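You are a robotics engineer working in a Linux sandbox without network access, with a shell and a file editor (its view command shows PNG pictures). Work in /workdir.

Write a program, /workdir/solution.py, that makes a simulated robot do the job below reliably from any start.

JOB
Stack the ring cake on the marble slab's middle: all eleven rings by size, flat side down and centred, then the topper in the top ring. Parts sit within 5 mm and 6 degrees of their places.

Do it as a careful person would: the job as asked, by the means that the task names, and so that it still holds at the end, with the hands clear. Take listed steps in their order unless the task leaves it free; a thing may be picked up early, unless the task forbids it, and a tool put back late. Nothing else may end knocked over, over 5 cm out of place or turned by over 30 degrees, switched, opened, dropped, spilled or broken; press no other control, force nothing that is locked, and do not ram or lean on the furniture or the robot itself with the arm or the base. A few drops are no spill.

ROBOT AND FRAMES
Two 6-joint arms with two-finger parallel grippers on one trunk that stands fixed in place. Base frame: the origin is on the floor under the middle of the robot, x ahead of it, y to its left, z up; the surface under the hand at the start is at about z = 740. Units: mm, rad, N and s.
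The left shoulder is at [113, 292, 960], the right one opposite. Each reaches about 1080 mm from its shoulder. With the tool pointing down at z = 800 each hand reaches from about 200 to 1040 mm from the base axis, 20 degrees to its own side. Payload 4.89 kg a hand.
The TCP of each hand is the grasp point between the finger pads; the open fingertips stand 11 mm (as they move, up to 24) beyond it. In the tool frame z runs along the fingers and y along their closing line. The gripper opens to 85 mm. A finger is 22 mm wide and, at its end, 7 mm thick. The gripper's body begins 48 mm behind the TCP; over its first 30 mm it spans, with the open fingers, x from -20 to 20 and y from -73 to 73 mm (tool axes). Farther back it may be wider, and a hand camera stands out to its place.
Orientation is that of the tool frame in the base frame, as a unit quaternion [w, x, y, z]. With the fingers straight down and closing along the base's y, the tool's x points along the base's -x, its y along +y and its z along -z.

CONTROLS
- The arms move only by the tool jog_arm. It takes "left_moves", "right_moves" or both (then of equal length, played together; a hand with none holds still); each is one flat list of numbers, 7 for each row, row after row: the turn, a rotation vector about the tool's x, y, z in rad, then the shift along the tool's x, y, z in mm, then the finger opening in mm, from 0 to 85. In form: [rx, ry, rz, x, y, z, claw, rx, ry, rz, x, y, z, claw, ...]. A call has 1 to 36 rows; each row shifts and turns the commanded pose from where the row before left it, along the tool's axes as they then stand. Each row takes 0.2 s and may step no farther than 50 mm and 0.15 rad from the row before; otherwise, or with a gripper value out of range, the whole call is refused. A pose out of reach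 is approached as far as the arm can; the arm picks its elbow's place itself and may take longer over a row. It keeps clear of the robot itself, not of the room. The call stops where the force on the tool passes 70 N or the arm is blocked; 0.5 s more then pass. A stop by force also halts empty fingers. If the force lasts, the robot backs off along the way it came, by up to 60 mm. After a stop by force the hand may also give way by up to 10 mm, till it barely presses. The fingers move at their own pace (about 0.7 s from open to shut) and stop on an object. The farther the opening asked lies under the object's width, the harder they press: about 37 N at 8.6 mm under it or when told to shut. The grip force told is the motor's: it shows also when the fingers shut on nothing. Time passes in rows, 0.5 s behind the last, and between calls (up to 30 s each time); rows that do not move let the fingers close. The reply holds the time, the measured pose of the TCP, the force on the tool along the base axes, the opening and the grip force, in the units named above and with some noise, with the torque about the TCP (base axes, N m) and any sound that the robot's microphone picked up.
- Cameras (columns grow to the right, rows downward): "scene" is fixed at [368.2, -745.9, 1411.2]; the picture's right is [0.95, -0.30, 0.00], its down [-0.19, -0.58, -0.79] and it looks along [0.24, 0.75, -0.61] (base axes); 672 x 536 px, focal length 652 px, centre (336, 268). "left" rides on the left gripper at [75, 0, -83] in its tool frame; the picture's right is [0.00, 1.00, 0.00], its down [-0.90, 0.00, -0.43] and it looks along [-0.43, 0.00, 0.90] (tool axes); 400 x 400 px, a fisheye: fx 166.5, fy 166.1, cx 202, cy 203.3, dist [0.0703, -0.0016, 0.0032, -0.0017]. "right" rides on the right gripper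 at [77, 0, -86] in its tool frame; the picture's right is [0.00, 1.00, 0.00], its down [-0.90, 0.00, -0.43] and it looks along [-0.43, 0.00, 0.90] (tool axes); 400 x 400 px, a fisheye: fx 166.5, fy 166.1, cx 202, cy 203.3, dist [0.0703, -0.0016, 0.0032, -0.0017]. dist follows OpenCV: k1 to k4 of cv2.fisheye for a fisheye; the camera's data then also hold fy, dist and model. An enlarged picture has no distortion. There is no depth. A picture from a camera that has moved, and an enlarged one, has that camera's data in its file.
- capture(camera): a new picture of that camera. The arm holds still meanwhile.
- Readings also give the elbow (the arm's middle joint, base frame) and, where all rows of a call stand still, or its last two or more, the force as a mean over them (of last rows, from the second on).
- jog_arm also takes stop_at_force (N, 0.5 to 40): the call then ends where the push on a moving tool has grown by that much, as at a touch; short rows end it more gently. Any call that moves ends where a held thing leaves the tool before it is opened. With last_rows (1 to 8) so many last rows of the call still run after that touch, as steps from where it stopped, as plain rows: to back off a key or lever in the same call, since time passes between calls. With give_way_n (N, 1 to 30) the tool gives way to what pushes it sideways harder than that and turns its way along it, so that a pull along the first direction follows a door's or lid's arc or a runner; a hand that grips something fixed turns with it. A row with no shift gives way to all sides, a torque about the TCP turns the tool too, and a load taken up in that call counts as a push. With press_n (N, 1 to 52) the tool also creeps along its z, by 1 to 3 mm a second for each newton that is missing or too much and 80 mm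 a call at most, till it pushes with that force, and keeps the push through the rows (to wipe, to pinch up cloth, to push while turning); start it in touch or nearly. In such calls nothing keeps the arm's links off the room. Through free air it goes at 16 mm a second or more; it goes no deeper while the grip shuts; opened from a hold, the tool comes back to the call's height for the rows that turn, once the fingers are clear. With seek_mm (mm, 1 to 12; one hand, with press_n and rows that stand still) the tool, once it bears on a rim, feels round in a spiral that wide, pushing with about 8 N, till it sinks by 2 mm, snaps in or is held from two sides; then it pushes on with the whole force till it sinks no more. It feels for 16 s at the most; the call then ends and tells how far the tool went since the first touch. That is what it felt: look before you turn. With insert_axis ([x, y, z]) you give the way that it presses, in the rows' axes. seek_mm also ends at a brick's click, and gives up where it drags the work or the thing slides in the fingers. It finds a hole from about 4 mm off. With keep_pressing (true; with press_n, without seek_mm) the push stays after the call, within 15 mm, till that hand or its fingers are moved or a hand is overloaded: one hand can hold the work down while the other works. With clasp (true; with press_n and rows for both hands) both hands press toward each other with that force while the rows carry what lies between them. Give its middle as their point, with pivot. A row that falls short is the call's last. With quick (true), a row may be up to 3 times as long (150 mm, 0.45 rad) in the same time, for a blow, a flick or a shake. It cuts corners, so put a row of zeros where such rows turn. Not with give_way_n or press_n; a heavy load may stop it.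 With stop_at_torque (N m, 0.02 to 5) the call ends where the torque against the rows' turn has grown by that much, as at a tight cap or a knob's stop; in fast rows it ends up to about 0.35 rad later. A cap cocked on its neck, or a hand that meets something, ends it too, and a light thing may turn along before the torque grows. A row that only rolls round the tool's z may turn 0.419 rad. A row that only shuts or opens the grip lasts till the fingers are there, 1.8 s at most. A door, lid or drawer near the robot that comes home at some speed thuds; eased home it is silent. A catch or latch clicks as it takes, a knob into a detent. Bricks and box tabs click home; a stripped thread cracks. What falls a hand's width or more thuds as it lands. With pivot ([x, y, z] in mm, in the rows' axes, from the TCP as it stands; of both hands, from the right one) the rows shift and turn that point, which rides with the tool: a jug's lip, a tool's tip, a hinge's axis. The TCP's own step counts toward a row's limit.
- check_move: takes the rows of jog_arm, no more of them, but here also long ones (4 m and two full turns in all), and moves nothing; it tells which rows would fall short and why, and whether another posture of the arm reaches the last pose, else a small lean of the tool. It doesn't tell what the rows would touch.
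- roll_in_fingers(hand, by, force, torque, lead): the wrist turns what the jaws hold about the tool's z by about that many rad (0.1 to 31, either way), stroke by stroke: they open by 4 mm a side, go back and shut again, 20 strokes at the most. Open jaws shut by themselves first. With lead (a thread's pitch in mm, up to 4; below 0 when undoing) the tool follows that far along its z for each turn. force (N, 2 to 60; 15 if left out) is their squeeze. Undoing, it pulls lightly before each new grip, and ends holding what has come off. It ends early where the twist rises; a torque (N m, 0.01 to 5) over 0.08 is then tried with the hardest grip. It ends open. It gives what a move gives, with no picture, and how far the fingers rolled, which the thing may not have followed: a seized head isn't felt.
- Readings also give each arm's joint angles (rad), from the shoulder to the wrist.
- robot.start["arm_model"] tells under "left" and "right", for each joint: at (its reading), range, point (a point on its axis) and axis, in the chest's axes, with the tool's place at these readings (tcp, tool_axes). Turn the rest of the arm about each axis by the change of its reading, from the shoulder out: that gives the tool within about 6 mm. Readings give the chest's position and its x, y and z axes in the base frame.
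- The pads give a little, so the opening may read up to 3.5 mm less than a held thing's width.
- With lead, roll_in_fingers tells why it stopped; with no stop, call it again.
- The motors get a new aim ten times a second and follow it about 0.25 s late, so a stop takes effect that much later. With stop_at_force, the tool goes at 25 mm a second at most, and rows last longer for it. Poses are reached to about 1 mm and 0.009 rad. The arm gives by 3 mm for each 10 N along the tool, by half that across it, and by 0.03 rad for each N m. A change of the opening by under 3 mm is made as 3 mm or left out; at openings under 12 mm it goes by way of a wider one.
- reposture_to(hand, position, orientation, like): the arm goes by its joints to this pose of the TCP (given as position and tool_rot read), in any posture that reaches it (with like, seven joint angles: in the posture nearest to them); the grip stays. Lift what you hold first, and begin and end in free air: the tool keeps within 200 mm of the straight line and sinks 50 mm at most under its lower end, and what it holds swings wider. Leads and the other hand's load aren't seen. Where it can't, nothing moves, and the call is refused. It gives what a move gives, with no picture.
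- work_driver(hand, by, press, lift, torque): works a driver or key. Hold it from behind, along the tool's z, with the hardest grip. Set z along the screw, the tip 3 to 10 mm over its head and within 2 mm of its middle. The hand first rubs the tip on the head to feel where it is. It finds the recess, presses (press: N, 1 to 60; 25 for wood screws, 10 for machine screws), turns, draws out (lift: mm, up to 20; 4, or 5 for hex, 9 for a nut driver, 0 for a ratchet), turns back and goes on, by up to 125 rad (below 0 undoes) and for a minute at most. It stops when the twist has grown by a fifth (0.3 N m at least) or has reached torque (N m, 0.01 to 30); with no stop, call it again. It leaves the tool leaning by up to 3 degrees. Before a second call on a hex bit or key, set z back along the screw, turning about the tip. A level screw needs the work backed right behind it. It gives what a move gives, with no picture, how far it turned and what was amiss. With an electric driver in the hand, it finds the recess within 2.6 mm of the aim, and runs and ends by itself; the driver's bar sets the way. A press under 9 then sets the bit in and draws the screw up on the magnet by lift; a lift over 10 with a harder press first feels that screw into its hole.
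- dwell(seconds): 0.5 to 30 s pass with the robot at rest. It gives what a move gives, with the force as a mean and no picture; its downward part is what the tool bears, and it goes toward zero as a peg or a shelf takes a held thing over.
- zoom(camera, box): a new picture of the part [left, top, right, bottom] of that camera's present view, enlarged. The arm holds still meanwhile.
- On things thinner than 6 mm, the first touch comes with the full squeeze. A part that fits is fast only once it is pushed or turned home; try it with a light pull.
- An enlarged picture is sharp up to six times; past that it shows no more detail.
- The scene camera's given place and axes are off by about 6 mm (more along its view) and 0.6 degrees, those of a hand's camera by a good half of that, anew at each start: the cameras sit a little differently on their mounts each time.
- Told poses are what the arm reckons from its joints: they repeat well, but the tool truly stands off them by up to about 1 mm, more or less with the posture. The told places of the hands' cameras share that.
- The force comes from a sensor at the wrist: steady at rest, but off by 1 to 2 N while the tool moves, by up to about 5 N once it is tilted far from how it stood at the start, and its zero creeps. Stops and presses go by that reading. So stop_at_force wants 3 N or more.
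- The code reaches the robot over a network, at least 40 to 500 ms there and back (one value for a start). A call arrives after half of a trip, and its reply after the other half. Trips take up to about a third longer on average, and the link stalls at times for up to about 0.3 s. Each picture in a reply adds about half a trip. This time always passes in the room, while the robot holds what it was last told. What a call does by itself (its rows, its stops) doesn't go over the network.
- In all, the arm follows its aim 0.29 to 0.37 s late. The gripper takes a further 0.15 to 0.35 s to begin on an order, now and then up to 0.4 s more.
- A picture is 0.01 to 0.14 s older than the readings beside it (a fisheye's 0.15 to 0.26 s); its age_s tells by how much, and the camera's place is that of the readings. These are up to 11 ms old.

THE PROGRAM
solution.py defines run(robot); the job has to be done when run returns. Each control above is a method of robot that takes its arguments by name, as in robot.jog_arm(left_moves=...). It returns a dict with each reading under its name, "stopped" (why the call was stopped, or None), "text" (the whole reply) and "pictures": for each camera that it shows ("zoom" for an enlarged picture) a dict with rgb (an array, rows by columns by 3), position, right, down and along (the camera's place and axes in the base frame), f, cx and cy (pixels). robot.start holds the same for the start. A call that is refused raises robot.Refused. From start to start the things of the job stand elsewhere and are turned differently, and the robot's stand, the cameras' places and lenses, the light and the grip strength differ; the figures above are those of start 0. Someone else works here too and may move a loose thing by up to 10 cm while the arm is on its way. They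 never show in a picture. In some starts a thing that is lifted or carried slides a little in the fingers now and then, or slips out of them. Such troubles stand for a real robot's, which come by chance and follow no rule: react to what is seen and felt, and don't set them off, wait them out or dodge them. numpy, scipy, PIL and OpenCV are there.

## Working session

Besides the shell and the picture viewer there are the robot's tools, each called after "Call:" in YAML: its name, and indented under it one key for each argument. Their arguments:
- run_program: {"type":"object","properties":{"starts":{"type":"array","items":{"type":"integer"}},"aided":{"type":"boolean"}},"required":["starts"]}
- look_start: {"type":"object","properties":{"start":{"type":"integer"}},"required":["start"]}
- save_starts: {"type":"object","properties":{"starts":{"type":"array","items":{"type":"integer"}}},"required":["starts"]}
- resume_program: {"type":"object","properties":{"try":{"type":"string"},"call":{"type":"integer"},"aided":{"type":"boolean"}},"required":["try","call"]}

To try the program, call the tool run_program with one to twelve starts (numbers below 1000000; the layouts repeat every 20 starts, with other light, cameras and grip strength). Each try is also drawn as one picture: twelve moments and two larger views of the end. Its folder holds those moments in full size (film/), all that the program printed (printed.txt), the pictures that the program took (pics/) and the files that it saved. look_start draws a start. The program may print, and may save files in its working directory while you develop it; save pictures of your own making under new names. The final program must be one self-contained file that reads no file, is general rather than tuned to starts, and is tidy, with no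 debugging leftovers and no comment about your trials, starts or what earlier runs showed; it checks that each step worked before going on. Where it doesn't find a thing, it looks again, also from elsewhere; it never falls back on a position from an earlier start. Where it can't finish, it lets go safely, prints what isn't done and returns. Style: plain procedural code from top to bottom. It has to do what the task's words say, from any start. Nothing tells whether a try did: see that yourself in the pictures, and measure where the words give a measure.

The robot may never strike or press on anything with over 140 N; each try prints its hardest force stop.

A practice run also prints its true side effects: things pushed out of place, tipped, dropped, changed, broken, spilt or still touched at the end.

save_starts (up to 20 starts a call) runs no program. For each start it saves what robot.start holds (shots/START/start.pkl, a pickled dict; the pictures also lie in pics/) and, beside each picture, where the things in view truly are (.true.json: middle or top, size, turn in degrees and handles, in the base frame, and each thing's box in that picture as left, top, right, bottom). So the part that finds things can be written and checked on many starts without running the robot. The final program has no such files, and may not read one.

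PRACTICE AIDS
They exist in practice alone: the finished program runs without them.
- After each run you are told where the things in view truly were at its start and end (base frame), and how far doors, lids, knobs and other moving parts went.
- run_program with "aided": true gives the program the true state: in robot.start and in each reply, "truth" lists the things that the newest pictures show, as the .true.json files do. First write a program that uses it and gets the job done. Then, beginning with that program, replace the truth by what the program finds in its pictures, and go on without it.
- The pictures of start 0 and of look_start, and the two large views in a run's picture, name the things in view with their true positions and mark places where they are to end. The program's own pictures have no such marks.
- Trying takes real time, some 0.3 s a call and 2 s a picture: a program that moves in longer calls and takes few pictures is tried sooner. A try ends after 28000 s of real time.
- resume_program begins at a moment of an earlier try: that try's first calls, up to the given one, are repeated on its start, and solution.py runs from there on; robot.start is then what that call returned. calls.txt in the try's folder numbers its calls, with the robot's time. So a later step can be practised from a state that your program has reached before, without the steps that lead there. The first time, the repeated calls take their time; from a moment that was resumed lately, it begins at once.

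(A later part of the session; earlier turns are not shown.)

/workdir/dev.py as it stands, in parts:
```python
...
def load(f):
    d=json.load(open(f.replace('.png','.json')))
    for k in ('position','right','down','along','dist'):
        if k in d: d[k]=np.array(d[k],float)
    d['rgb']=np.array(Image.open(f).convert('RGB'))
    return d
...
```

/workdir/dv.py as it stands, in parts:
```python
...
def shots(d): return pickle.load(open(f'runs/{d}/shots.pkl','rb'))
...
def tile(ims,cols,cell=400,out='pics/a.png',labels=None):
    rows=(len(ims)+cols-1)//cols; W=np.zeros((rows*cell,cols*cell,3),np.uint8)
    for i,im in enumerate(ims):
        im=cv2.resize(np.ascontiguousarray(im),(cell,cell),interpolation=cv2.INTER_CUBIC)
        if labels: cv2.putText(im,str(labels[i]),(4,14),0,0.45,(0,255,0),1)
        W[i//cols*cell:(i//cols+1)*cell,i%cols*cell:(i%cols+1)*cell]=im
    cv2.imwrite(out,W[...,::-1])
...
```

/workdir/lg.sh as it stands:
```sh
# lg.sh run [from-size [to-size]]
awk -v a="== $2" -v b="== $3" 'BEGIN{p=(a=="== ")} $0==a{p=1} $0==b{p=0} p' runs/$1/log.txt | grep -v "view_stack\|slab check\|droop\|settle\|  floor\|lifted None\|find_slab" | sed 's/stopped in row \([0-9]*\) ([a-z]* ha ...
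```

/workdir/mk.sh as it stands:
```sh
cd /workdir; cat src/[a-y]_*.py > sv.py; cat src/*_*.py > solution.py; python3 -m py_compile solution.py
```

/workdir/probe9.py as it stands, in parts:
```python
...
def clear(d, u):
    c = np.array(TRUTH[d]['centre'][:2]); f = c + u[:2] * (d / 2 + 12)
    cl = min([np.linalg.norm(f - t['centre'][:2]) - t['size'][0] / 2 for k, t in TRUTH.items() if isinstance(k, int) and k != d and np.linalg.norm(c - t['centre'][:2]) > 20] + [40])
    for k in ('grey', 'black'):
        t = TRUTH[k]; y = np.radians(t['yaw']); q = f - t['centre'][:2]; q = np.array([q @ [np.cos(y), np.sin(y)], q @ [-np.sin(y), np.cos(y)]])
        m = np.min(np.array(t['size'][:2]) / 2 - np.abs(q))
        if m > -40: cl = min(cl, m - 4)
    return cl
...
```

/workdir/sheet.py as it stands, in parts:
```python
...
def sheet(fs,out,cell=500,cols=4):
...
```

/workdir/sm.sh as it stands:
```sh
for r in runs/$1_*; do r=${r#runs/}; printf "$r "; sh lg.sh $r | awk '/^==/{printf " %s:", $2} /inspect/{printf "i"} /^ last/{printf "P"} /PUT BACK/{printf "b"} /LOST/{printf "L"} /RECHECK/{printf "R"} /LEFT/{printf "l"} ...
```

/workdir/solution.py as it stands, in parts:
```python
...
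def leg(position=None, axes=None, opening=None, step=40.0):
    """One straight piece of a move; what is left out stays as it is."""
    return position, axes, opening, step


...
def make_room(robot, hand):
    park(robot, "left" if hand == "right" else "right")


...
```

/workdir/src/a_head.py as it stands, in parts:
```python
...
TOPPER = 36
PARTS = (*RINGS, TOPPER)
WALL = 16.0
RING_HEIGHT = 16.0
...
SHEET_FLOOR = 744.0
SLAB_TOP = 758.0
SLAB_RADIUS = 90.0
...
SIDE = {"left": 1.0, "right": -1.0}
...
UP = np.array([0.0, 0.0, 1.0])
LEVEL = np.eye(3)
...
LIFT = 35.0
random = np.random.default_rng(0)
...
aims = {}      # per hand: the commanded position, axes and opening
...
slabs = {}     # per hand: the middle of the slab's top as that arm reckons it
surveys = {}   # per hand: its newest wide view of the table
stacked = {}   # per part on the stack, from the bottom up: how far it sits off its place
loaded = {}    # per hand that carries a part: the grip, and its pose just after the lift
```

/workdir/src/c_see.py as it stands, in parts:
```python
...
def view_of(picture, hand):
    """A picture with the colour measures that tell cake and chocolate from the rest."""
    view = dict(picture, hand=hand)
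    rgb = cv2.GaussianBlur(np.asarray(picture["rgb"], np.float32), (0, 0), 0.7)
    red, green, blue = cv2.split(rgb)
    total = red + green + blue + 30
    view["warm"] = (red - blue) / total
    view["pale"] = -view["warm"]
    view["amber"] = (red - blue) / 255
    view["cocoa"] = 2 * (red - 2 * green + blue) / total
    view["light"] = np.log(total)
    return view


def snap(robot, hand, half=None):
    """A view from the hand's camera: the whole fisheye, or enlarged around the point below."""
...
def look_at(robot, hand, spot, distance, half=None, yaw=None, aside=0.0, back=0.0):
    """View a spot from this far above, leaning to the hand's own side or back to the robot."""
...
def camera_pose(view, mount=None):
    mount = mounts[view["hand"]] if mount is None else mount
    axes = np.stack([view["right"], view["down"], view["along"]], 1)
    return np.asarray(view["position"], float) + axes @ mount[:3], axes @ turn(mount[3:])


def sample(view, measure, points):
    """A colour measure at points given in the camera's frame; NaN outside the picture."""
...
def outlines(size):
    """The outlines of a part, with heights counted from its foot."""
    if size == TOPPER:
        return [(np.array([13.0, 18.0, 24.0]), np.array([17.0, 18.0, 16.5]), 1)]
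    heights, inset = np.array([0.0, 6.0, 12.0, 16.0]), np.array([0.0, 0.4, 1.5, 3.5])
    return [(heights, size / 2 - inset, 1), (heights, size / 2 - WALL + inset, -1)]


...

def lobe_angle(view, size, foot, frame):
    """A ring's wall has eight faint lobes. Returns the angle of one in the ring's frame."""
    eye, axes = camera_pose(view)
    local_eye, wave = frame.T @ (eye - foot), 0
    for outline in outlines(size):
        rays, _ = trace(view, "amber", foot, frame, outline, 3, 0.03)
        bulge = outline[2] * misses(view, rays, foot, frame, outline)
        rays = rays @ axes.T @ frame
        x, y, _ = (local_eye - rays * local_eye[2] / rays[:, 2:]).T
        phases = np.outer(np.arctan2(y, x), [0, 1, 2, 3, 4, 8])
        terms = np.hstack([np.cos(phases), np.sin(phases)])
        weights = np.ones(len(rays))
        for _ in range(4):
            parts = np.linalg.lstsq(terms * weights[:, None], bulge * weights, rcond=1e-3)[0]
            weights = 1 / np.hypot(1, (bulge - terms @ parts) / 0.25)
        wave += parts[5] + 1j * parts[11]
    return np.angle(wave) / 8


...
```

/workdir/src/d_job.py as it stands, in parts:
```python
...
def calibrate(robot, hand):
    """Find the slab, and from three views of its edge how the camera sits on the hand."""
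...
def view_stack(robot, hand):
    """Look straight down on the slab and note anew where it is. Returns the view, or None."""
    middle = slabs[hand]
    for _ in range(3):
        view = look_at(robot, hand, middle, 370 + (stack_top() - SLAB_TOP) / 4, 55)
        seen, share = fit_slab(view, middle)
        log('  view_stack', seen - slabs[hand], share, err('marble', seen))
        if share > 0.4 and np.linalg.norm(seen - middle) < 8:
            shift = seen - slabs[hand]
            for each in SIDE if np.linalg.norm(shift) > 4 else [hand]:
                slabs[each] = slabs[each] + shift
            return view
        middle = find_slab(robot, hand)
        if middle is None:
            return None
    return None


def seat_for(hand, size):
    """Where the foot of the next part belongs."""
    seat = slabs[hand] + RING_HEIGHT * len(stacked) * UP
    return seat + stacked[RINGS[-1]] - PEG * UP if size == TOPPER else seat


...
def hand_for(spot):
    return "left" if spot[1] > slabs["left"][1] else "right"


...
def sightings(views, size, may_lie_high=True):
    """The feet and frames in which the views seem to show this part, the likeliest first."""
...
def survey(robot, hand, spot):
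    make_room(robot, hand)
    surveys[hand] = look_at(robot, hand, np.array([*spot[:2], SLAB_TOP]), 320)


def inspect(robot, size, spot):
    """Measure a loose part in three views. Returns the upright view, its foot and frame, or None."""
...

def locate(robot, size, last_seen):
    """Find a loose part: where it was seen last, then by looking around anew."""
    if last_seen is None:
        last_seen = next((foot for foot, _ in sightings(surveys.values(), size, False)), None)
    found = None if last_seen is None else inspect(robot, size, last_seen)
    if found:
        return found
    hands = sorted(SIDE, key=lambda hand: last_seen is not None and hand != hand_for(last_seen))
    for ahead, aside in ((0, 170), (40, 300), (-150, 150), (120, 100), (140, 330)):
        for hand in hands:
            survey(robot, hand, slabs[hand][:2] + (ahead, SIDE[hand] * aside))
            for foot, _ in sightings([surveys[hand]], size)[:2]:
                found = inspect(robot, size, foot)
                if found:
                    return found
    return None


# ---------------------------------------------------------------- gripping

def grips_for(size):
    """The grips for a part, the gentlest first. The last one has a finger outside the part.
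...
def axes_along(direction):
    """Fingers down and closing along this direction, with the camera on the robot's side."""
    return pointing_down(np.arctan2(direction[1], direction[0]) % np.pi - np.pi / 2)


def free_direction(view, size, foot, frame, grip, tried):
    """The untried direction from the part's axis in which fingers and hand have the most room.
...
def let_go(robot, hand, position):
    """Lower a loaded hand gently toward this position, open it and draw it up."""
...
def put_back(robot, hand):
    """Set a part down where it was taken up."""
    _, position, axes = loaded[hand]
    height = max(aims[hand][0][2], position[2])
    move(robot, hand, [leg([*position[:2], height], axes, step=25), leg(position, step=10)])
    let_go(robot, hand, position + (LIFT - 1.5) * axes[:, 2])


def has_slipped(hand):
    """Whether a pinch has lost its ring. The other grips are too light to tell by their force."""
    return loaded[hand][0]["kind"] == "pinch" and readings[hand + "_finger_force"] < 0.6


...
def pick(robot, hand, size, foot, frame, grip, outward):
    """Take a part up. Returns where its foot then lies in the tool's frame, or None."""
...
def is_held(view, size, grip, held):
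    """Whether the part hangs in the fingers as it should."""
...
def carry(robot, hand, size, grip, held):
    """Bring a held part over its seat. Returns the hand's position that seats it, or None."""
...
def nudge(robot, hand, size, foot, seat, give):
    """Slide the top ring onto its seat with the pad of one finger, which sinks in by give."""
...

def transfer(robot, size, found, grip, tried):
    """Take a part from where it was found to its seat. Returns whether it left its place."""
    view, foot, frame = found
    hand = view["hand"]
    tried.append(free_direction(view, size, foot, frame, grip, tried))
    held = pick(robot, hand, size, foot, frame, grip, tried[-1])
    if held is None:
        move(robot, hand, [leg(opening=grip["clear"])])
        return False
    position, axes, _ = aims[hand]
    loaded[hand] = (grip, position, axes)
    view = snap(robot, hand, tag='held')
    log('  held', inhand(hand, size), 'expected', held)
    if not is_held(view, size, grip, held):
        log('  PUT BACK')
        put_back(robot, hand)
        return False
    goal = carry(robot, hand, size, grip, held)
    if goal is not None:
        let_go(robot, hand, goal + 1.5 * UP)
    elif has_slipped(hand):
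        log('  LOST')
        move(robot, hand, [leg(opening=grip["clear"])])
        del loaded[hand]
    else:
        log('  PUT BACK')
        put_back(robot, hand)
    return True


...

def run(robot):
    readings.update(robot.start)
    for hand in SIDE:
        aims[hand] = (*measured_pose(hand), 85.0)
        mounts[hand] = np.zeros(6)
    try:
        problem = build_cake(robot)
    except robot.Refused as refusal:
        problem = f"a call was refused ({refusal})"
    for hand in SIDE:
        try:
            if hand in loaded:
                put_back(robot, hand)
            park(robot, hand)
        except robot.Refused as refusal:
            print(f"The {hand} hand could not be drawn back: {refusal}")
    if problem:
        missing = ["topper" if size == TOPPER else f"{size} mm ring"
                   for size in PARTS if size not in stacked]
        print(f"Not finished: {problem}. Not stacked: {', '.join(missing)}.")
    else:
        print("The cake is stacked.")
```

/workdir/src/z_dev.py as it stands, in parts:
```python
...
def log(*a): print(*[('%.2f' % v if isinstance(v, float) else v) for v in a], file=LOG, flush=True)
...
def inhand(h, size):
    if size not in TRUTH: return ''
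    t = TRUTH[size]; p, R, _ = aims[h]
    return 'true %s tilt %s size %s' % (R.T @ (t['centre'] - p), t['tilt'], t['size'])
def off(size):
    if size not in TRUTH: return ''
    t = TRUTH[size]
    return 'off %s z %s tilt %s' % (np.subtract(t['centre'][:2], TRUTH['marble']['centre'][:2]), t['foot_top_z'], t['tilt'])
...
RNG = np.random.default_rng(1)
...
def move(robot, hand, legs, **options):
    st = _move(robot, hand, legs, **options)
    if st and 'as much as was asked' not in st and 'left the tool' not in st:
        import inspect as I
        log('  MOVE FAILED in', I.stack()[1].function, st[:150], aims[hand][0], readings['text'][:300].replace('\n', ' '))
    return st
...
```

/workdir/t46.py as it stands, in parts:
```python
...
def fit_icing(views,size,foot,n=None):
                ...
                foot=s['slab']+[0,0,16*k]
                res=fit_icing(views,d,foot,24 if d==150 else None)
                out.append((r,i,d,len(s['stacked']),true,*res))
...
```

```bash
cd /workdir && sed -i 's/24 if d==150 else None/None/' t46.py && python3 t46.py 047 046 045 044 043 042 041 040 039 && cat > t47.py <<'E'
import pickle,numpy as np
np.set_printoptions(precision=1,suppress=True,linewidth=200)
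O=pickle.load(open('icing.pkl','rb'))
for m in (5,7):
  print('method',m)
  for d in (150,140,130,120,110,100,90,80,70,60,50):
    o=[x for x in O if x[2]==d and np.linalg.norm(x[4][:2])<5]
    e=np.array([np.linalg.norm((x[m]-x[4])[:2]) for x in o]); c=np.array([x[m+1] for x in o])*1000
    print(d,len(o),'err',np.percentile(e,[50,90,99,100]),'contrast',np.percentile(c,[0,1,10,50]), 'bias',np.mean([(x[m]-x[4])[:2] for x in o],0))
print([(x[0][:3]+x[0][9:],x[1],x[2],x[3],x[4],x[5],int(x[6]*1000)) for x in O if np.linalg.norm(x[4][:2])<5 and np.linalg.norm((x[5]-x[4])[:2])>2.9][:30])
E
python3 t47.py
```

```text
method 5
150 239 err [ 1.4  8.9 10.8 11.2] contrast [11.4 12.5 17.  22.8] bias [ 2.5 -0.3]
140 163 err [1.  1.4 3.6 3.6] contrast [26.1 28.3 36.3 51.6] bias [-0.   0.1]
130 124 err [1.  1.4 2.2 2.2] contrast [30.  32.8 38.9 53.1] bias [-0.5 -0.1]
120 127 err [1.  1.4 2.  2.2] contrast [38.  41.7 48.6 59. ] bias [-0.4 -0.1]
110 105 err [1.  1.4 2.2 2.2] contrast [44.7 45.9 50.1 61.5] bias [-0.4 -0. ]
100 90 err [ 1.   2.2 10.2 10.2] contrast [17.9 18.6 49.8 63.3] bias [-1.1 -0.3]
90 74 err [1.  1.4 1.6 2. ] contrast [48.7 52.1 59.1 70.5] bias [-0.5 -0. ]
80 54 err [1.  1.4 1.8 2.2] contrast [54.2 56.  63.1 71. ] bias [-0.4  0. ]
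70 40 err [1.  7.4 8.9 9.2] contrast [22.5 24.1 33.4 74.3] bias [-1.  -0.8]
60 27 err [1.  1.4 2.  2.2] contrast [58.7 60.7 70.9 77.9] bias [-0.6 -0. ]
50 13 err [1.  1.3 1.9 2. ] contrast [67.5 67.7 69.  75.5] bias [-0.5 -0.1]
method 7
150 239 err [ 8.   9.9 11.2 12. ] contrast [20.2 23.4 34.1 43.1] bias [4.4 0.1]
140 163 err [1.  1.4 3.6 3.6] contrast [43.9 47.9 57.1 80.3] bias [-0.  0.]
130 124 err [1.  1.4 2.2 2.2] contrast [41.3 43.6 59.2 76.1] bias [-0.4 -0.1]
120 127 err [1.  1.4 2.  2. ] contrast [52.3 57.7 66.9 81. ] bias [-0.4 -0.1]
110 105 err [1.  1.4 2.2 2.2] contrast [61.3 62.5 67.3 82.6] bias [-0.3  0. ]
100 90 err [1.  2.2 8.6 9.2] contrast [28.6 29.4 63.9 82. ] bias [-0.7 -0.4]
90 74 err [1.  1.4 1.6 2. ] contrast [61.3 64.4 73.1 89.9] bias [-0.5 -0. ]
80 54 err [1.  1.4 1.8 2.2] contrast [69.6 73.1 81.5 91.8] bias [-0.4  0. ]
70 40 err [1.  7.4 8.9 9.2] contrast [30.  32.9 45.4 91.9] bias [-1.1 -0.8]
60 27 err [1.  1.4 2.  2.2] contrast [76.1 79.2 90.6 99.4] bias [-0.6  0. ]
50 13 err [1.  1.  1.4 1.4] contrast [91.9 91.9 92.2 96.8] bias [-0.5 -0.1]
[('0407', 25, 150, 1, array([ 1.,  1., 17.]), array([ 6., -4.,  0.]), 24), ('0407', 34, 150, 2, array([ 1.,  1., 17.]), array([6., 3., 0.]), 21), ('04117', 101, 150, 4, array([-1., -3., 17.]), array([4., 7., 0.]), 21), ('04117', 124, 150, 6, array([-1., -3., 17.]), array([4., 7., 0.]), 21), ('04117', 133, 150, 7, array([-1., -3., 17.]), array([8., 3., 0.]), 18), ('04117', 147, 150, 7, array([-1., -3., 17.]), array([8., 3., 0.]), 17), ('04315', 160, 150, 4, array([ 1.,  0., 17.]), array([ 4., -7.,  0.]), 20), ('04315', 174, 150, 4, array([ 1.,  0., 17.]), array([ 4., -7.,  0.]), 18), ('04315', 183, 150, 5, array([ 1.,  0., 17.]), array([ 4., -8.,  0.]), 19), ('04315', 201, 150, 7, array([ 1.,  0., 17.]), array([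 4., -7.,  0.]), 16), ('04315', 216, 150, 7, array([ 1.,  0., 17.]), array([ 4., -7.,  0.]), 19), ('04315', 229, 150, 7, array([ 1.,  0., 17.]), array([ 4., -8.,  0.]), 18), ('04315', 232, 150, 7, array([ 1.,  0., 17.]), array([ 4., -7.,  0.]), 18), ('04315', 246, 150, 8, array([ 1.,  0., 17.]), array([ 4., -7.,  0.]), 16), ('04315', 255, 150, 9, array([ 1.,  0., 17.]), array([ 5., -8.,  0.]), 16), ('04315', 255, 70, 9, array([  2.,  -1., 144.]), array([-4., -7.,  0.]), 26), ('04315', 264, 150, 10, array([ 1.,  0., 17.]), array([ 4., -7.,  0.]), 13), ('04315', 264, 70, 10, array([  2.,  -1., 144.]), array([ 4., -8.,  0.]), 22), ('04315', 273, 150, 11, array([ 1.,  0., 17.]), array([ 5., -8.,  0.]), 15), ('04315', 273, 70, 11, array([  2.,  -1., 144.]), array([-4., -7.,  0.]), 29), ('04315', 284, 150, 10, array([ 1.,  0., 17.]), array([ 5., -8.,  0.]), 14), ('04315', 284, 70, 10, array([  2.,  -1., 144.]), array([-4., -7.,  0.]), 27), ('04315', 293, 150, 11, array([ 1.,  0., 17.]), array([ 5., -8.,  0.]), 15), ('04315', 293, 70, 11, array([  2.,   0., 144.]), array([-4., -7.,  0.]), 33), ('04316', 123, 150, 3, array([ 0.,  0., 17.]), array([ 6., -5.,  0.]), 22), ('04316', 162, 150, 4, array([ 1.,  1., 17.]), array([0., 6., 0.]), 18), ('04316', 194, 150, 4, array([ 0.,  1., 17.]), array([ 4., -4.,  0.]), 19), ('04316', 208, 150, 4, array([ 0.,  1., 17.]), array([5., 2., 0.]), 20), ('04316', 222, 150, 4, array([ 0.,  1., 17.]), array([5., 2., 0.]), 19), ('04316', 231, 150, 5, array([ 0.,  1., 17.]), array([ 0., -8.,  0.]), 17)]
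```

```bash
cd /workdir && cat > t48.py <<'E'
from dv import *
O=pickle.load(open('icing.pkl','rb'))
bad=[x for x in O if x[2]!=150 and np.linalg.norm(x[4][:2])<5 and x[6]<0.03 and x[2]<125]
seen={}
for x in bad: seen.setdefault((x[0],x[2]),x)
ims=[];lab=[]
for (r,d),x in seen.items():
    S=shots(r); print(r,d,x[1:7],S[x[1]+2]['truth'][d])
    for j in (1,2): ims.append(S[x[1]+j]['pic']['rgb']); lab.append('%s %d ring %d'%(r,x[1]+j,d))
tile(ims,2,640,labels=lab)
E
python3 t48.py
```

```text
043_start15 70 (255, 70, 9, array([  2.,  -1., 144.]), array([-4., -7.,  0.]), np.float32(0.026588075)) {'name': 'cake ring', 'centre': [747.0, 38.0, 893.0], 'size': [70.0, 70.0, 16.0], 'yaw': -57.0, 'tilt': 180, 'foot_top_z': [885.0, 901.0]}
043_start16 100 (243, 100, 6, array([ 2.,  0., 97.]), array([-4., -7.,  0.]), np.float32(0.029970579)) {'name': 'cake ring', 'centre': [578.0, 41.0, 846.0], 'size': [100.0, 100.0, 16.0], 'yaw': -9.0, 'tilt': 180, 'foot_top_z': [838.0, 854.0]}
```

View /workdir/pics/a.png

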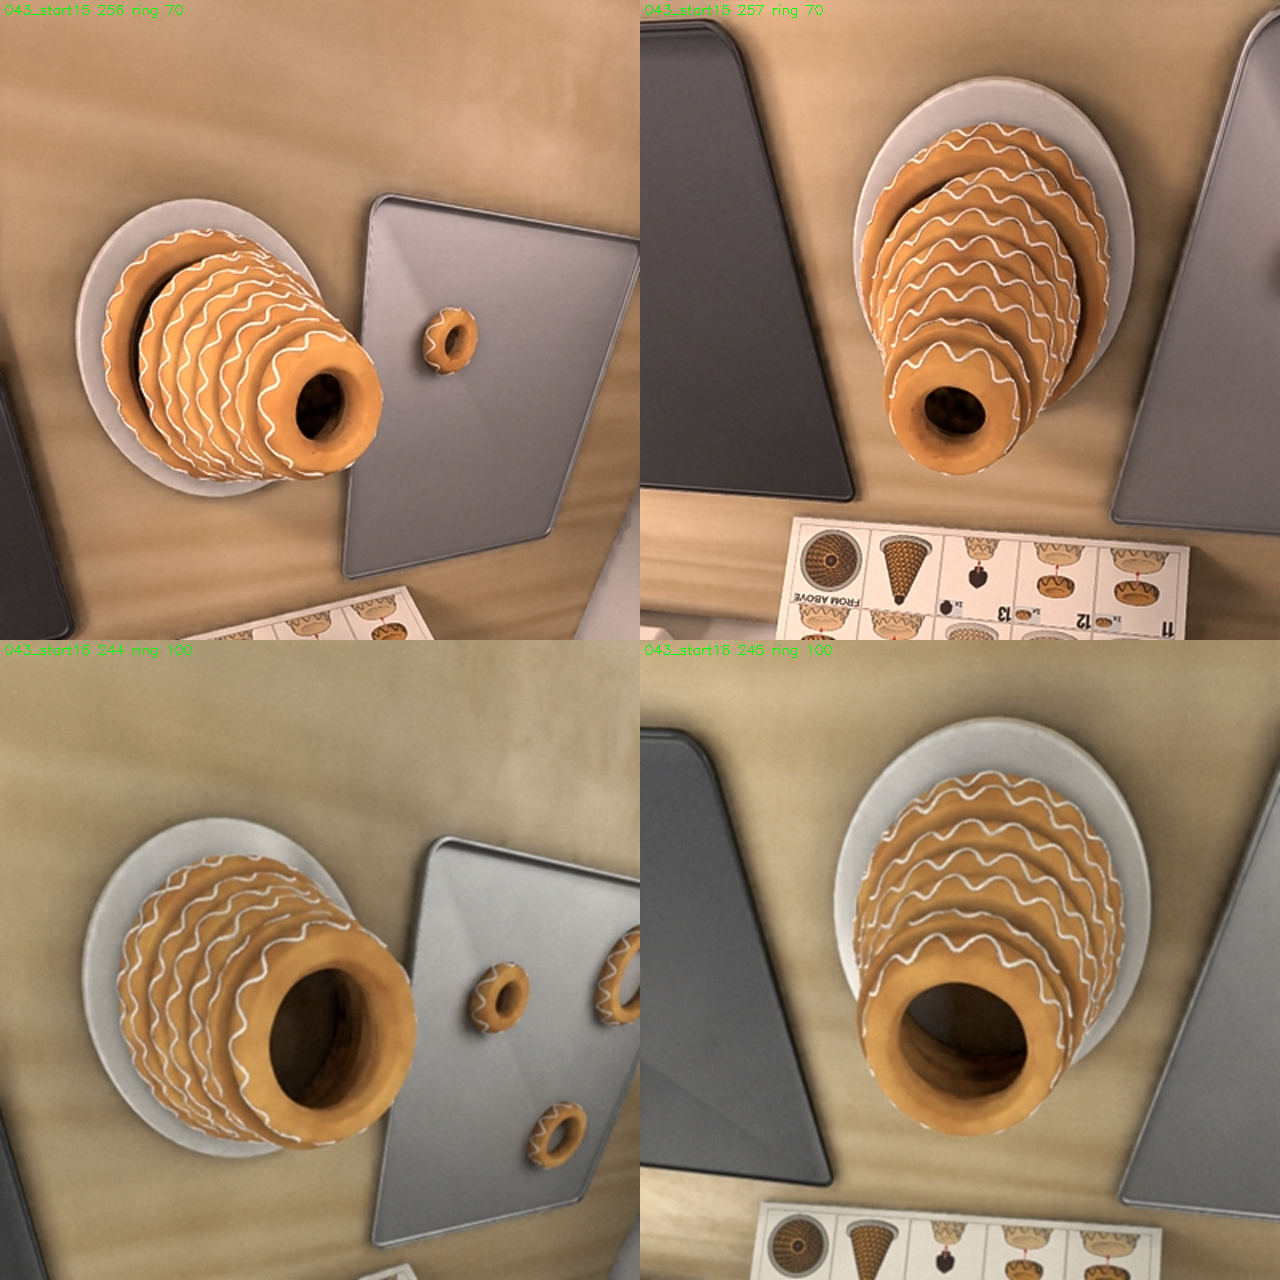

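```bash
cd /workdir && cp -r src src_old4 && sh sm.sh 047 && python3 - <<'E'
import re
p='src/c_see.py'; s=open(p).read()
s=s.replace('''    view["light"] = np.log(total)
''','''    view["light"] = np.log(total)
    view["icing"] = cv2.morphologyEx(view["pale"], cv2.MORPH_TOPHAT, np.ones((7, 7)))
''')
s=s.replace('''def lobe_angle(''','''def fit_icing(views, size, foot):
    """How far a ring's wavy line of icing lies off this foot, and how clearly it shows there."""
    steps = np.arange(-8, 8.1, 2 / 3)
    shifts = np.stack([grid.ravel() for grid in np.meshgrid(steps, steps, 0)], 1)
    waves, phases = round(0.15 * size + 0.75), np.arange(12)[:, None] * np.pi / 6
    scores = 0
    for view in views:
        eye, axes = camera_pose(view)
        angles = np.arctan2(eye[1] - foot[1], eye[0] - foot[0]) + np.linspace(-1.1, 1.1, 80)
        heights = 8.3 + 5.4 * np.sin(waves * angles + phases)
        radii = np.interp(heights, *outlines(size)[0][:2]) + 0.5
        line = foot + np.stack([radii * np.cos(angles), radii * np.sin(angles), heights], 2)
        points = ((line - eye) @ axes + (shifts @ axes)[:, None, None]).reshape(-1, len(angles), 3)
        scores += np.nan_to_num(sample(view, "icing", points)).mean(1).reshape(len(shifts), -1)
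    contrast = (scores.max(1) - scores.mean(1)) / len(views)
    return shifts[contrast.argmax()], contrast.max()


def lobe_angle(''')
open(p,'w').write(s)

p='src/a_head.py'; s=open(p).read()
s=s.replace('''loaded = {} ''','''last_seen = {}  # per part: where its foot was seen last
loaded = {} ''')
open(p,'w').write(s)

p='src/d_job.py'; s=open(p).read()
a=s.index('def locate('); b=s.index('# ---------------------------------------------------------------- gripping')
s=s[:a]+'''def stack_is_sound(robot, hand):
    """Whether every ring that was stacked still shows its icing where it belongs."""
    if not stacked:
        return True
    middle = slabs[hand] + RING_HEIGHT * len(stacked) / 2 * UP
    views = [look_at(robot, hand, middle, 260, 80, 0.0, aside, 0.57) for aside in (0.48, -0.48)]
    fits = [fit_icing(views, size, slabs[hand] + RING_HEIGHT * level * UP)
            for level, size in enumerate(stacked)]
    log('  sound', ' '.join('%d:%.1f,%.1f/%d' % (d, *f[0][:2], 1000 * f[1]) for d, f in zip(stacked, fits)))
    return all(np.linalg.norm(shift) < 4.3 and contrast > 0.02 for shift, contrast in fits)


def locate(robot, size):
    """Find a loose part: where it was seen last, then by looking around anew."""
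    spot = last_seen.get(size)
    if spot is None:
        spot = next((foot for foot, _ in sightings(surveys.values(), size, False)), None)
    found = None if spot is None else inspect(robot, size, spot)
    if found:
        return found
    hands = sorted(SIDE, key=lambda hand: spot is not None and hand != hand_for(spot))
    for ahead, aside in ((0, 170), (40, 300), (-150, 150), (120, 100), (140, 330)):
        for hand in hands:
            survey(robot, hand, slabs[hand][:2] + (ahead, SIDE[hand] * aside))
            for foot, _ in sightings([surveys[hand]], size)[:2]:
                found = inspect(robot, size, foot)
                if found:
                    return found
    return None


def free_place(robot, hand, size):
    """The place on this hand's baking sheet where a part and the fingers have the most room."""
    middle = slabs[hand][:2] + (40, SIDE[hand] * 290)
    survey(robot, hand, middle)
    eye, axes = camera_pose(surveys[hand])
    cell = 3
    x, y = np.meshgrid(*(middle[:, None] + cell * np.arange(-80, 81)))
    plan = sample(surveys[hand], "warm", (np.dstack([x, y, np.full_like(x, SHEET_FLOOR)]) - eye) @ axes)
    taken = np.nan_to_num(np.clip((plan - np.nanpercentile(plan, 10)) / 0.05 - 1, 0, 1), nan=1)
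    taken[np.hypot(x - slabs[hand][0], y - slabs[hand][1]) < SLAB_RADIUS + 20] = 1
    distance = np.hypot(*np.meshgrid(*[cell * np.arange(-40, 41)] * 2))
    gap = np.maximum(np.abs(distance - (size - WALL) / 2) - WALL / 2, 0)
    cost = cv2.filter2D(taken, -1, np.exp(-gap / 6))
    cost[np.hypot(x - middle[0], y - middle[1]) > 170] = np.inf
    best = np.unravel_index(cost.argmin(), cost.shape)
    log('  free_place', size, x[best], y[best], float(cost[best]))
    return np.array([x[best], y[best], SHEET_FLOOR])


'''+s[b:]
a=s.index('def transfer('); b=s.index('def run(')
s=s[:a]+'''def take_up(robot, size, found, tried):
    """Lift a part with a grip not tried yet. Returns where its foot lies in the tool's frame, or None."""
    view, foot, frame = found
    hand, grips = view["hand"], grips_for(size)
    grip = grips[len(tried) % len(grips)]
    tried.append(free_direction(view, size, foot, frame, grip, tried))
    held = pick(robot, hand, size, foot, frame, grip, tried[-1])
    if held is None:
        move(robot, hand, [leg(opening=grip["clear"])])
        return None
    loaded[hand] = (grip, *aims[hand][:2])
    view = snap(robot, hand, tag='held')
    log('  held', inhand(hand, size), 'expected', held)
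    if not is_held(view, size, grip, held):
        log('  PUT BACK')
        put_back(robot, hand)
        return None
    tried.clear()
    return held


def set_on_stack(robot, hand, size, held):
    grip = loaded[hand][0]
    goal = carry(robot, hand, size, grip, held)
    if goal is not None:
        let_go(robot, hand, goal + 1.5 * UP)
    elif has_slipped(hand):
        log('  LOST')
        move(robot, hand, [leg(opening=grip["clear"])])
        del loaded[hand]
    else:
        log('  PUT BACK')
        put_back(robot, hand)


def set_aside(robot, size, found):
    """Take a part that lies on or against the stack to a baking sheet. Returns whether it is off."""
    tried = []
    for _ in range(10):
        hand, last_seen[size] = found[0]["hand"], found[1]
        if np.linalg.norm((found[1] - slabs[hand])[:2]) > SLAB_RADIUS + size / 2:
            return True
        place = free_place(robot, hand, size)
        held = take_up(robot, size, found, tried)
        if held is not None:
            axes = axes_along(aims[hand][1][:, 1])
            loaded[hand] = (loaded[hand][0], place - axes @ held + LIFT * UP, axes)
            put_back(robot, hand)
            last_seen[size] = place
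        found = held is None and inspect_seat(robot, hand, size) or locate(robot, size)
        if not found:
            return False
    return False


def add_part(robot, size):
    """Put one part on the stack, trying again whenever a step fails.

    Where a ring below has shifted, the part is set aside instead, and the top ring counts as
    not stacked again. Returns whether one of the two came about.
    """
    hand, tried, pushed = carriers.pop(size, None), [], None
    nudges, give = 0, 0.012 * size
    for _ in range(20):
        on_seat = hand and inspect_seat(robot, hand, size)
        sound = not hand or stack_is_sound(robot, hand)
        found = on_seat or locate(robot, size)
        if not found:
            return False
        if not sound:
            log('  UNSTACK')
            return set_aside(robot, size, found) and bool(stacked.popitem())
        view, foot, frame = found
        hand, last_seen[size] = view["hand"], foot
        seat = seat_for(hand, size)
        miss = np.linalg.norm((foot - seat)[:2])
        lies_flat = on_seat and frame is LEVEL and foot[2] == seat[2]
        if lies_flat and miss < (2.8 if nudges < 4 and size != TOPPER else 4):
            stacked[size], carriers[size] = (foot - seat) * (1, 1, 0), hand
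            return True
        if lies_flat and size != TOPPER and miss < 20:
            if nudges:
                give += np.clip((foot - seat) @ pushed, -2, 2)
            pushed = (foot - seat) / miss
            nudge(robot, hand, size, foot, seat, give)
            nudges += 1
            continue
        held = take_up(robot, size, found, tried)
        if held is not None:
            set_on_stack(robot, hand, size, held)
        elif foot[2] < SLAB_TOP + 5:
            hand = None
    return False


def build_cake(robot):
    """Stack all parts. Returns what went wrong, or None."""
    for hand in ("right", "left"):
        if not calibrate(robot, hand):
            return "the marble slab was not found"
        survey(robot, hand, slabs[hand][:2] + (40, SIDE[hand] * 290))
    for _ in range(60):
        log('==', PARTS[len(stacked)])
        if not add_part(robot, PARTS[len(stacked)]):
            log('GAVE UP')
            return "a part could not be found or seated"
        if TOPPER in stacked:
            return None
    return "the rings keep shifting"


'''+s[b:]
s=s.replace('''    """Look straight down on the slab and note anew where it is. Returns the view, or None."""
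''','''    """Look straight down on the slab and note anew where it is. Returns the view, or None."""
    make_room(robot, hand)
''')
open(p,'w').write(s)
p='src/a_head.py'; s=open(p).read()
s=s.replace('''loaded = {} ''','''carriers = {}  # per part on the stack: the hand that put it there
loaded = {} ''')
open(p,'w').write(s)

p='src/z_dev.py'; s=open(p).read()
s+='''SHIFT = dict(p=0.0, now=None, sizes=[], r=(6, 14))
_INJECT = INJECT
def INJECT(size):
    if size in SHIFT['sizes'] or size != TOPPER and RNG.random() < SHIFT['p']:
        if size in SHIFT['sizes']: SHIFT['sizes'].remove(size)
        a, r = RNG.uniform(0, 6.3), RNG.uniform(*SHIFT['r']); log('  INJECTED shift', r * np.array([np.cos(a), np.sin(a)])); SHIFT['now'] = size
        return r * np.array([np.cos(a), np.sin(a), 0])
    return _INJECT(size)
_inspect_seat = inspect_seat
def inspect_seat(robot, hand, size):
    found = _inspect_seat(robot, hand, size)
    if SHIFT['now'] == size:
        SHIFT['now'] = None
        return dict(hand=hand), seat_for(hand, size), LEVEL
    return found
'''
open(p,'w').write(s)
s=open('sm.sh').read()
s=s.replace('/RECHECK/{printf "R"}','/UNSTACK/{printf "U"} /INJECTED shift/{printf "#"}')
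open('sm.sh','w').write(s)
E
sh mk.sh && echo "SHIFT['sizes']=[140,100,50]" >> solution.py
```

```text
047_start100  150:. 140:. 130:. 120:. 110:. 100:. 90:. 80:. 70:. 60:iPofsnfs 50:. 36:iPliPl.
047_start101  150:iPofsnfs 140:. 130:. 120:. 110:. 100:. 90:. 80:. 70:. 60:. 50:. 36:.
047_start102  150:. 140:. 130:. 120:. 110:. 100:. 90:. 80:. 70:. 60:. 50:. 36:.
047_start103  150:. 140:iPofsnfsnfs 130:. 120:. 110:iPiPbiPb. 100:. 90:. 80:. 70:. 60:. 50:. 36:.
047_start104  150:. 140:. 130:. 120:. 110:. 100:. 90:. 80:. 70:. 60:. 50:. 36:.
047_start105  150:iPliPl. 140:. 130:. 120:. 110:. 100:. 90:. 80:iPofsnfs 70:. 60:. 50:. 36:.
047_start106  150:. 140:. 130:iPofsnfs 120:. 110:iPbiPb. 100:!. 90:. 80:. 70:. 60:. 50:. 36:.
047_start107  150:. 140:iPofsnfs 130:iPloLfiRfs. 120:iPb. 110:. 100:iPofiRfs. 90:. 80:. 70:. 60:. 50:. 36:.
047_start108  150:. 140:. 130:. 120:. 110:iPb. 100:. 90:. 80:. 70:. 60:. 50:iPofsnfs 36:.
047_start109  150:. 140:. 130:iPofi. 120:. 110:iPbiPofsiRfsiPbiPbiPofsiRfsiPbiPb. 100:iPb. 90:iPofsnfsnfs 80:. 70:. 60:. 50:iPl. 36:.
```

Call:
run_program:
  starts: [110,111]
  aided: true

```text
start 110: the program ran to its end; ended at 866 s after 434 calls; force stops 0; side effects: none; picture: runs/048_start110/film.png
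truly, at the start (base frame, mm): marble cake slab middle [733.0, 70.0, 749.0], turned -93.0 degrees; cake ring middle [837.0, 442.0, 752.0], turned 92.0 degrees; cake ring middle [848.0, -271.0, 752.0], turned 130.0 degrees; cake ring middle [719.0, 307.0, 752.0], turned 172.0 degrees; cake ring middle [718.0, -131.0, 752.0], turned -150.0 degrees; cake ring middle [864.0, -121.0, 752.0], turned -110.0 degrees; cake ring middle [883.0, 279.0, 752.0], turned 27.0 degrees; cake ring middle [713.0, -305.0, 752.0], turned -30.0 degrees; cake ring middle [690.0, 466.0, 752.0], turned 12.0 degrees; cake ring middle [837.0, 442.0, 752.0], turned 52.0 degrees; cake ring middle [848.0, -271.0, 752.0], turned 90.0 degrees; cake ring middle [719.0, 307.0, 752.0], turned 132.0 degrees; chocolate topper middle [663.0, -221.0, 765.0], turned 90.0 degrees; grey baking sheet middle [782.0, 379.0, 744.0], turned -88.0 degrees; black baking sheet middle [788.0, -205.0, 744.0], turned -90.0 degrees
truly, at the end (base frame, mm): marble cake slab middle [733.0, 70.0, 749.0], turned -93.0 degrees; cake ring middle [734.0, 67.0, 766.0], turned 93.0 degrees; cake ring middle [803.0, 93.0, 773.0], turned -163.0 degrees; cake ring middle [720.0, 307.0, 752.0], turned 170.0 degrees; cake ring middle [718.0, -131.0, 752.0], turned -150.0 degrees; cake ring middle [864.0, -121.0, 752.0], turned -110.0 degrees; cake ring middle [883.0, 279.0, 752.0], turned 27.0 degrees; cake ring middle [713.0, -305.0, 752.0], turned -30.0 degrees; cake ring middle [690.0, 466.0, 752.0], turned 12.0 degrees; cake ring middle [837.0, 442.0, 752.0], turned 52.0 degrees; cake ring middle [848.0, -271.0, 752.0], turned 90.0 degrees; cake ring middle [719.0, 307.0, 752.0], turned 132.0 degrees; chocolate topper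 middle [663.0, -221.0, 765.0], turned 90.0 degrees; grey baking sheet middle [782.0, 379.0, 744.0], turned -88.0 degrees; yellow prep bowl middle [696.0, -663.0, 764.0], turned 90.0 degrees
Not finished: a part could not be found or seated. Not stacked: 140 mm ring, 130 mm ring, 120 mm ring, 110 mm ring, 100 mm ring, 90 mm ring, 80 mm ring, 70 mm ring, 60 mm ring, 50 mm ring, topper.

start 111: the program ran to its end; ended at 548 s after 271 calls; force stops 0; side effects: cake ring2 broken; picture: runs/048_start111/film.png
truly, at the start (base frame, mm): marble cake slab middle [607.0, -71.0, 749.0], turned -176.0 degrees; cake ring middle [796.0, 275.0, 752.0], turned 90.0 degrees; cake ring middle [797.0, -414.0, 752.0], turned 131.0 degrees; cake ring middle [672.0, 145.0, 752.0], turned 170.0 degrees; cake ring middle [665.0, -276.0, 752.0], turned -149.0 degrees; cake ring middle [811.0, -264.0, 752.0], turned -109.0 degrees; cake ring middle [820.0, 125.0, 752.0], turned -70.0 degrees; cake ring middle [663.0, -450.0, 752.0], turned -29.0 degrees; cake ring middle [650.0, 305.0, 752.0], turned 10.0 degrees; cake ring middle [796.0, 275.0, 752.0], turned 50.0 degrees; cake ring middle [797.0, -414.0, 752.0], turned 91.0 degrees; cake ring middle [672.0, 145.0, 752.0], turned 130.0 degrees; chocolate topper middle [611.0, -367.0, 765.0], turned 91.0 degrees; grey baking sheet middle [738.0, 215.0, 744.0], turned -90.0 degrees; black baking sheet middle [736.0, -349.0, 744.0], turned -89.0 degrees
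truly, at the end (base frame, mm): marble cake slab middle [607.0, -71.0, 749.0], turned -176.0 degrees; cake ring middle [606.0, -71.0, 766.0], turned 90.0 degrees; cake ring middle [607.0, -72.0, 782.0], turned 131.0 degrees; cake ring middle [670.0, 140.0, 752.0], turned 174.0 degrees; cake ring middle [665.0, -276.0, 752.0], turned -149.0 degrees; cake ring middle [811.0, -264.0, 752.0], turned -109.0 degrees; cake ring middle [820.0, 125.0, 752.0], turned -70.0 degrees; cake ring middle [663.0, -450.0, 752.0], turned -29.0 degrees; cake ring middle [650.0, 305.0, 752.0], turned 10.0 degrees; cake ring middle [795.0, 275.0, 752.0], turned 50.0 degrees; cake ring middle [797.0, -414.0, 752.0], turned 91.0 degrees; cake ring middle [660.0, 124.0, 752.0], turned 130.0 degrees; chocolate topper middle [611.0, -367.0, 765.0], turned 91.0 degrees; black baking sheet middle [736.0, -349.0, 744.0], turned -89.0 degrees; grey baking sheet middle [738.0, 215.0, 744.0], turned -90.0 degrees
Not finished: a part could not be found or seated. Not stacked: 130 mm ring, 120 mm ring, 110 mm ring, 100 mm ring, 90 mm ring, 80 mm ring, 70 mm ring, 60 mm ring, 50 mm ring, topper.
```

```bash
cd /workdir && sh sm.sh 048; sh lg.sh 048_start110 140 | head -70; echo; sh lg.sh 048_start111 140 | head -70
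```

```text
048_start110 ! 150:. 140:iP#ofs 130:iPofsUPi 140:fi!fi!fi!fi!fi!fi!fi!fi!fi!fi!fi!fi!fi!fi!fi!fi!fi!fi!fi!fi! GAVEUP
048_start111  150:. 140:iP#ofs 130:iPofsUPi 140:fsnfs 130:iPliiiiiiii GAVEUP
== 140
 inspect 140 right [ 846.4 -270.4 743.1] tilt 0.3 wider 0.9 share 1.00 err [-1.6 0.5 -0.9] tt 0
 last pinch dir 153 ph 0 [0.6 0.2 0. ] wider 0.8 share 0.68 err [-1.1 0.7]
 squeeze 12.60 14.50 5.95
 held true [ -0.3 -61. 18.6] tilt 1 
 INJECTED shift [-5.1 5.3]
 over None w14.4 F5.0 true [ -0.3 -61. 19.3] tilt 2 off [-7. 7.] z [835.0, 856.0] tilt 2
 down None [0. 0. 0.] [-0.7, 0.4, -0.5] w14.4 F5.6
 flat [-4.2 4.3 0. ] wider -6.4 share 0.68 off [-7. 7.] z [774.0, 790.0] tilt 0
 seat [-7.8 6.6 -0.2] tilt 0.1 wider 0.3 share 0.83
 sound 150:-0.7,-0.7/33
== 130
 inspect 130 left [718.8 306.7 742.8] tilt 0.6 wider 0.5 share 1.00 err [-0.2 -0.3 -1.2] tt 0
 last pinch dir -29 ph 1 [-0.4 0.2 0. ] wider 1.1 share 0.68 err [-0.5 -0.1]
 squeeze 12.60 14.70 4.58
 squeeze 12.00 14.20 6.53
 held true [ 0.8 55.9 16.6] tilt 0 
 over None w14.0 F6.3 true [-0.1 56.7 16.6] tilt 2 off [1. 1.] z [848.0, 870.0] tilt 2
 down None [0. 0. 0.] [0.2, 0.4, 0.1] w14.0 F6.0
 flat [-1.7 2.5 0. ] wider -5.9 share 0.69 off [1. 0.] z [790.0, 806.0] tilt 0
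 seat [ 0.4 -0.4 -1.5] tilt 0.6 wider 0.2 share 0.99
 sound 150:2.7,2.0/24 140:-8.0,7.3/72
 UNSTACK
 free_place 130 720.19 306.76 3.29
 last pinch dir 12 ph -2 [ 1.8 -1.2 0. ] wider -0.9 share 0.45 err [1.3 0.6]
 squeeze 12.60 14.60 5.17
 held true [ 0.3 -56.9 16.6] tilt 2 
 down None [0. 0. 0.] [0.4, -0.1, 0.1] w14.4 F4.8
 inspect 130 left [719.7 306.9 743. ] tilt 0.5 wider 0.5 share 1.00 err [-0.4 -0.1 -1. ] tt 0
== 140
 flat [ 1.1 -2.3 0. ] wider 5.8 share 0.91 off [70. 23.] z [738.0, 808.0] tilt 22
 sound 150:0.0,-2.7/67
 inspect 140 left [800. 91.6 763.9] tilt 21.5 wider 0.9 share 0.91 err [-0.2 -0.4 -1.6] tt 22
 MOVE FAILED in pick the pose was not reached [852.4 68.9 862.2] clock: 326.1 left_position: [852.4, 68.9, 862.2] left_tool_r
 flat [ 0.9 -2.7 0. ] wider 5.6 share 0.90 off [70. 23.] z [738.0, 808.0] tilt 22
 sound 150:0.0,-2.7/59
 inspect 140 left [800. 91.5 763.9] tilt 21.4 wider 0.7 share 0.91 err [-0.2 -0.6 -1.6] tt 22
 MOVE FAILED in pick the pose was not reached [845.6 53.9 858. ] clock: 354.2 left_position: [845.6, 53.9, 858.0] left_tool_r
 flat [ 0.9 -2.7 0. ] wider 5.5 share 0.90 off [70. 23.] z [738.0, 808.0] tilt 22
 sound 150:0.7,-3.3/61
 inspect 140 left [800. 91.5 763.9] tilt 21.5 wider 0.8 share 0.92 err [-0.3 -0.5 -1.6] tt 22
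 MOVE FAILED in pick the pose was not reached [852.9 68.6 859.6] clock: 382.3 left_position: [852.9, 68.6, 859.6] left_tool_r
 flat [ 0.9 -2.7 0. ] wider 5.6 share 0.90 off [70. 23.] z [738.0, 808.0] tilt 22
 sound 150:0.7,-3.3/58
 inspect 140 left [800. 91.7 763.9] tilt 21.6 wider 1.0 share 0.92 err [-0.2 -0.3 -1.7] tt 22
 MOVE FAILED in pick the pose was not reached [844.7 54.1 857.4] clock: 410.1 left_position: [844.7, 54.1, 857.4] left_tool_r
 flat [ 1. -2.7 0. ] wider 5.6 share 0.90 off [70. 23.] z [738.0, 808.0] tilt 22
 sound 150:0.0,-3.3/61
 inspect 140 left [800. 91.6 763.9] tilt 21.5 wider 0.8 share 0.93 err [-0.2 -0.4 -1.6] tt 22
 MOVE FAILED in pick the pose was not reached [854.1 68. 861.8] clock: 438.2 left_position: [854.1, 68.0, 861.8] left_tool_ro
 flat [ 0.9 -2.7 0. ] wider 5.6 share 0.90 off [70. 23.] z [738.0, 808.0] tilt 22
 sound 150:0.7,-2.7/61
 inspect 140 left [800.1 91.5 763.9] tilt 21.5 wider 0.9 share 0.91 err [-0.2 -0.6 -1.7] tt 22
 MOVE FAILED in pick the pose was not reached [844.8 53.2 856.6] clock: 466.0 left_position: [844.8, 53.2, 856.6] left_tool_r
 flat [ 0.9 -2.7 0. ] wider 5.6 share 0.90 off [70. 23.] z [738.0, 808.0] tilt 22
 sound 150:0.7,-2.7/61
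 inspect 140 left [800. 91.5 763.9] tilt 21.6 wider 0.9 share 0.92 err [-0.3 -0.6 -1.7] tt 22
 MOVE FAILED in pick the pose was not reached [831.7 42.7 849.3] clock: 493.9 left_position: [831.7, 42.7, 849.3] left_tool_r
 flat [ 0.9 -2.7 0. ] wider 5.6 share 0.90 off [70. 23.] z [738.0, 808.0] tilt 22
 sound 150:0.7,-3.3/61
 inspect 140 left [800. 91.4 764. ] tilt 21.4 wider 0.8 share 0.91 err [-0.2 -0.6 -1.6] tt 22
 MOVE FAILED in pick the pose was not reached [852.7 68.9 861.6] clock: 522.4 left_position: [852.7, 68.9, 861.6] left_tool_r
 flat [ 0.9 -2.7 0. ] wider 5.7 share 0.90 off [70. 23.] z [738.0, 808.0] tilt 22
 sound 150:0.7,-3.3/60
 inspect 140 left [800. 91.4 763.8] tilt 21.5 wider 0.9 share 0.93 err [-0.2 -0.6 -1.8] tt 22
 MOVE FAILED in pick the pose was not reached [845.8 53.5 856.7] clock: 550.3 left_position: [845.8, 53.5, 856.7] left_tool_r
 flat [ 0.9 -2.7 0. ] wider 5.6 share 0.90 off [70. 23.] z [738.0, 808.0] tilt 22
 sound 150:0.7,-3.3/60
 inspect 140 left [799.9 91.6 764. ] tilt 21.6 wider 1.0 share 0.91 err [-0.3 -0.5 -1.6] tt 22
 MOVE FAILED in pick the pose was not reached [832. 41.6 852. ] clock: 578.5 left_position: [832.0, 41.6, 852.0] left_tool_ro

== 140
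 inspect 140 right [ 797.4 -415. 743.4] tilt 0.5 wider 0.8 share 1.00 err [ 0.4 -1.1 -0.6] tt 0
 last pinch dir 176 ph -0 [ 1.1 -0.6 0. ] wider 1.0 share 0.69 err [ 1.5 -1.6]
 squeeze 12.60 13.77 5.38
 held true [ -0.2 -62. 18.8] tilt 1 
 INJECTED shift [9.5 6.6]
 over None w13.7 F5.2 true [ 1. -60.6 18.2] tilt 0 off [8. 5.] z [837.0, 854.0] tilt 0
 down None [0. 0. 0.] [-0.5, -0.1, -0.8] w13.7 F4.2
 flat [4.6 3.3 0. ] wider -3.9 share 0.90 off [7. 5.] z [774.0, 790.0] tilt 0
 seat [ 6. 5.6 -1.5] tilt 0.5 wider -0.6 share 0.99
 sound 150:0.0,-0.7/64
== 130
 inspect 130 left [670.9 145.3 742.7] tilt 0.5 wider 0.4 share 1.00 err [-1.2 0.2 -1.3] tt 0
 last pinch dir -121 ph 2 [0.6 0.3 0. ] wider 0.9 share 0.80 err [-0.5 0.5]
 squeeze 12.60 13.93 4.67
 squeeze 12.00 13.30 7.28
 held true [-0.2 56.2 17.7] tilt 0 
 over None w13.3 F6.9 true [-0.1 56.5 17.6] tilt 2 off [-1. 0.] z [847.0, 869.0] tilt 2
 down None [0. 0. 0.] [0.3, -0.4, 0.8] w13.3 F6.6
 flat [ 1.5 -1.5 0. ] wider -8.3 share 0.66 off [-1. -1.] z [790.0, 806.0] tilt 0
 seat [-2.9 -2.3 -0.6] tilt 2.6 wider -3.3 share 0.86
 sound 150:-0.7,0.0/52 140:6.7,4.0/45
 UNSTACK
 free_place 130 673.06 144.32 3.22
 last pinch dir -73 ph 4 [-1.7 -0.6 0. ] wider -1.8 share 0.46 err [-2.3 -1.2]
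 squeeze 12.60 13.70 4.97
 held true [ 1.3 53.2 18.6] tilt 0 
 down None [0. 0. 0.] [-0.2, -0.2, 0.5] w13.7 F5.1
 inspect 130 left [670.2 139.9 742.6] tilt 0.6 wider -1.9 share 1.00 err [-2.9 -2.1 -1.4] tt 0
== 140
 flat [4.6 3.2 0. ] wider -3.9 share 0.90 off [7. 5.] z [774.0, 790.0] tilt 0
 seat [ 5.8 5. -0.9] tilt 0.5 wider -1.0 share 0.99
 sound 150:-0.7,-0.7/64
 nudged None [-0.1, 0.4, -0.6]
 flat [-0.9 -1. 0. ] wider -0.5 share 1.00 off [ 0. -1.] z [774.0, 790.0] tilt 0
 seat [-0.6 -0.9 -1.6] tilt 0.4 wider -0.4 share 1.00
 sound 150:0.0,-0.7/63
== 130
 inspect 130 left [670.2 140. 742.5] tilt 0.6 wider -2.0 share 1.00 err [-2.9 -2. -1.5] tt 0
 last pinch dir -119 ph 1 [0.4 0.5 0. ] wider -2.3 share 0.68 err [-2.4 -1.5]
 squeeze 12.60 15.93 4.80
 squeeze 12.00 15.05 9.55
 lifted LEFT8 w15.5 F1.2
 inspect 130 left [663.2 129.5 747.3] tilt 13.7 wider -3.0 share 0.58 err [-5.8 -8.9 3.1] tt 0
 inspect 130 left [663.4 129.7 747.2] tilt 13.6 wider -2.9 share 0.57 err [-5.6 -8.7 3. ] tt 0
 inspect 130 left [663.2 129.3 747.4] tilt 13.8 wider -3.0 share 0.58 err [-5.8 -9. 3.2] tt 0
 inspect 130 right [ 825.6 -244. 798.5] tilt 33.3 wider 0.5 share 0.14 err [ 158.3 -387.4 53.2] tt 0
 inspect: nothing at [611.7 -98.7 790. ]
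 inspect 130 left [663.9 129.7 746.8] tilt 13.8 wider -2.7 share 0.57 err [-5.2 -8.7 2.6] tt 0
 inspect 130 left [663.6 129.7 747. ] tilt 13.7 wider -2.9 share 0.57 err [-5.4 -8.7 2.8] tt 0
 inspect 130 left [663.5 129.5 747.2] tilt 13.7 wider -2.9 share 0.57 err [-5.6 -8.9 2.9] tt 0
GAVE UP
clock 548.30 pictures 95
```

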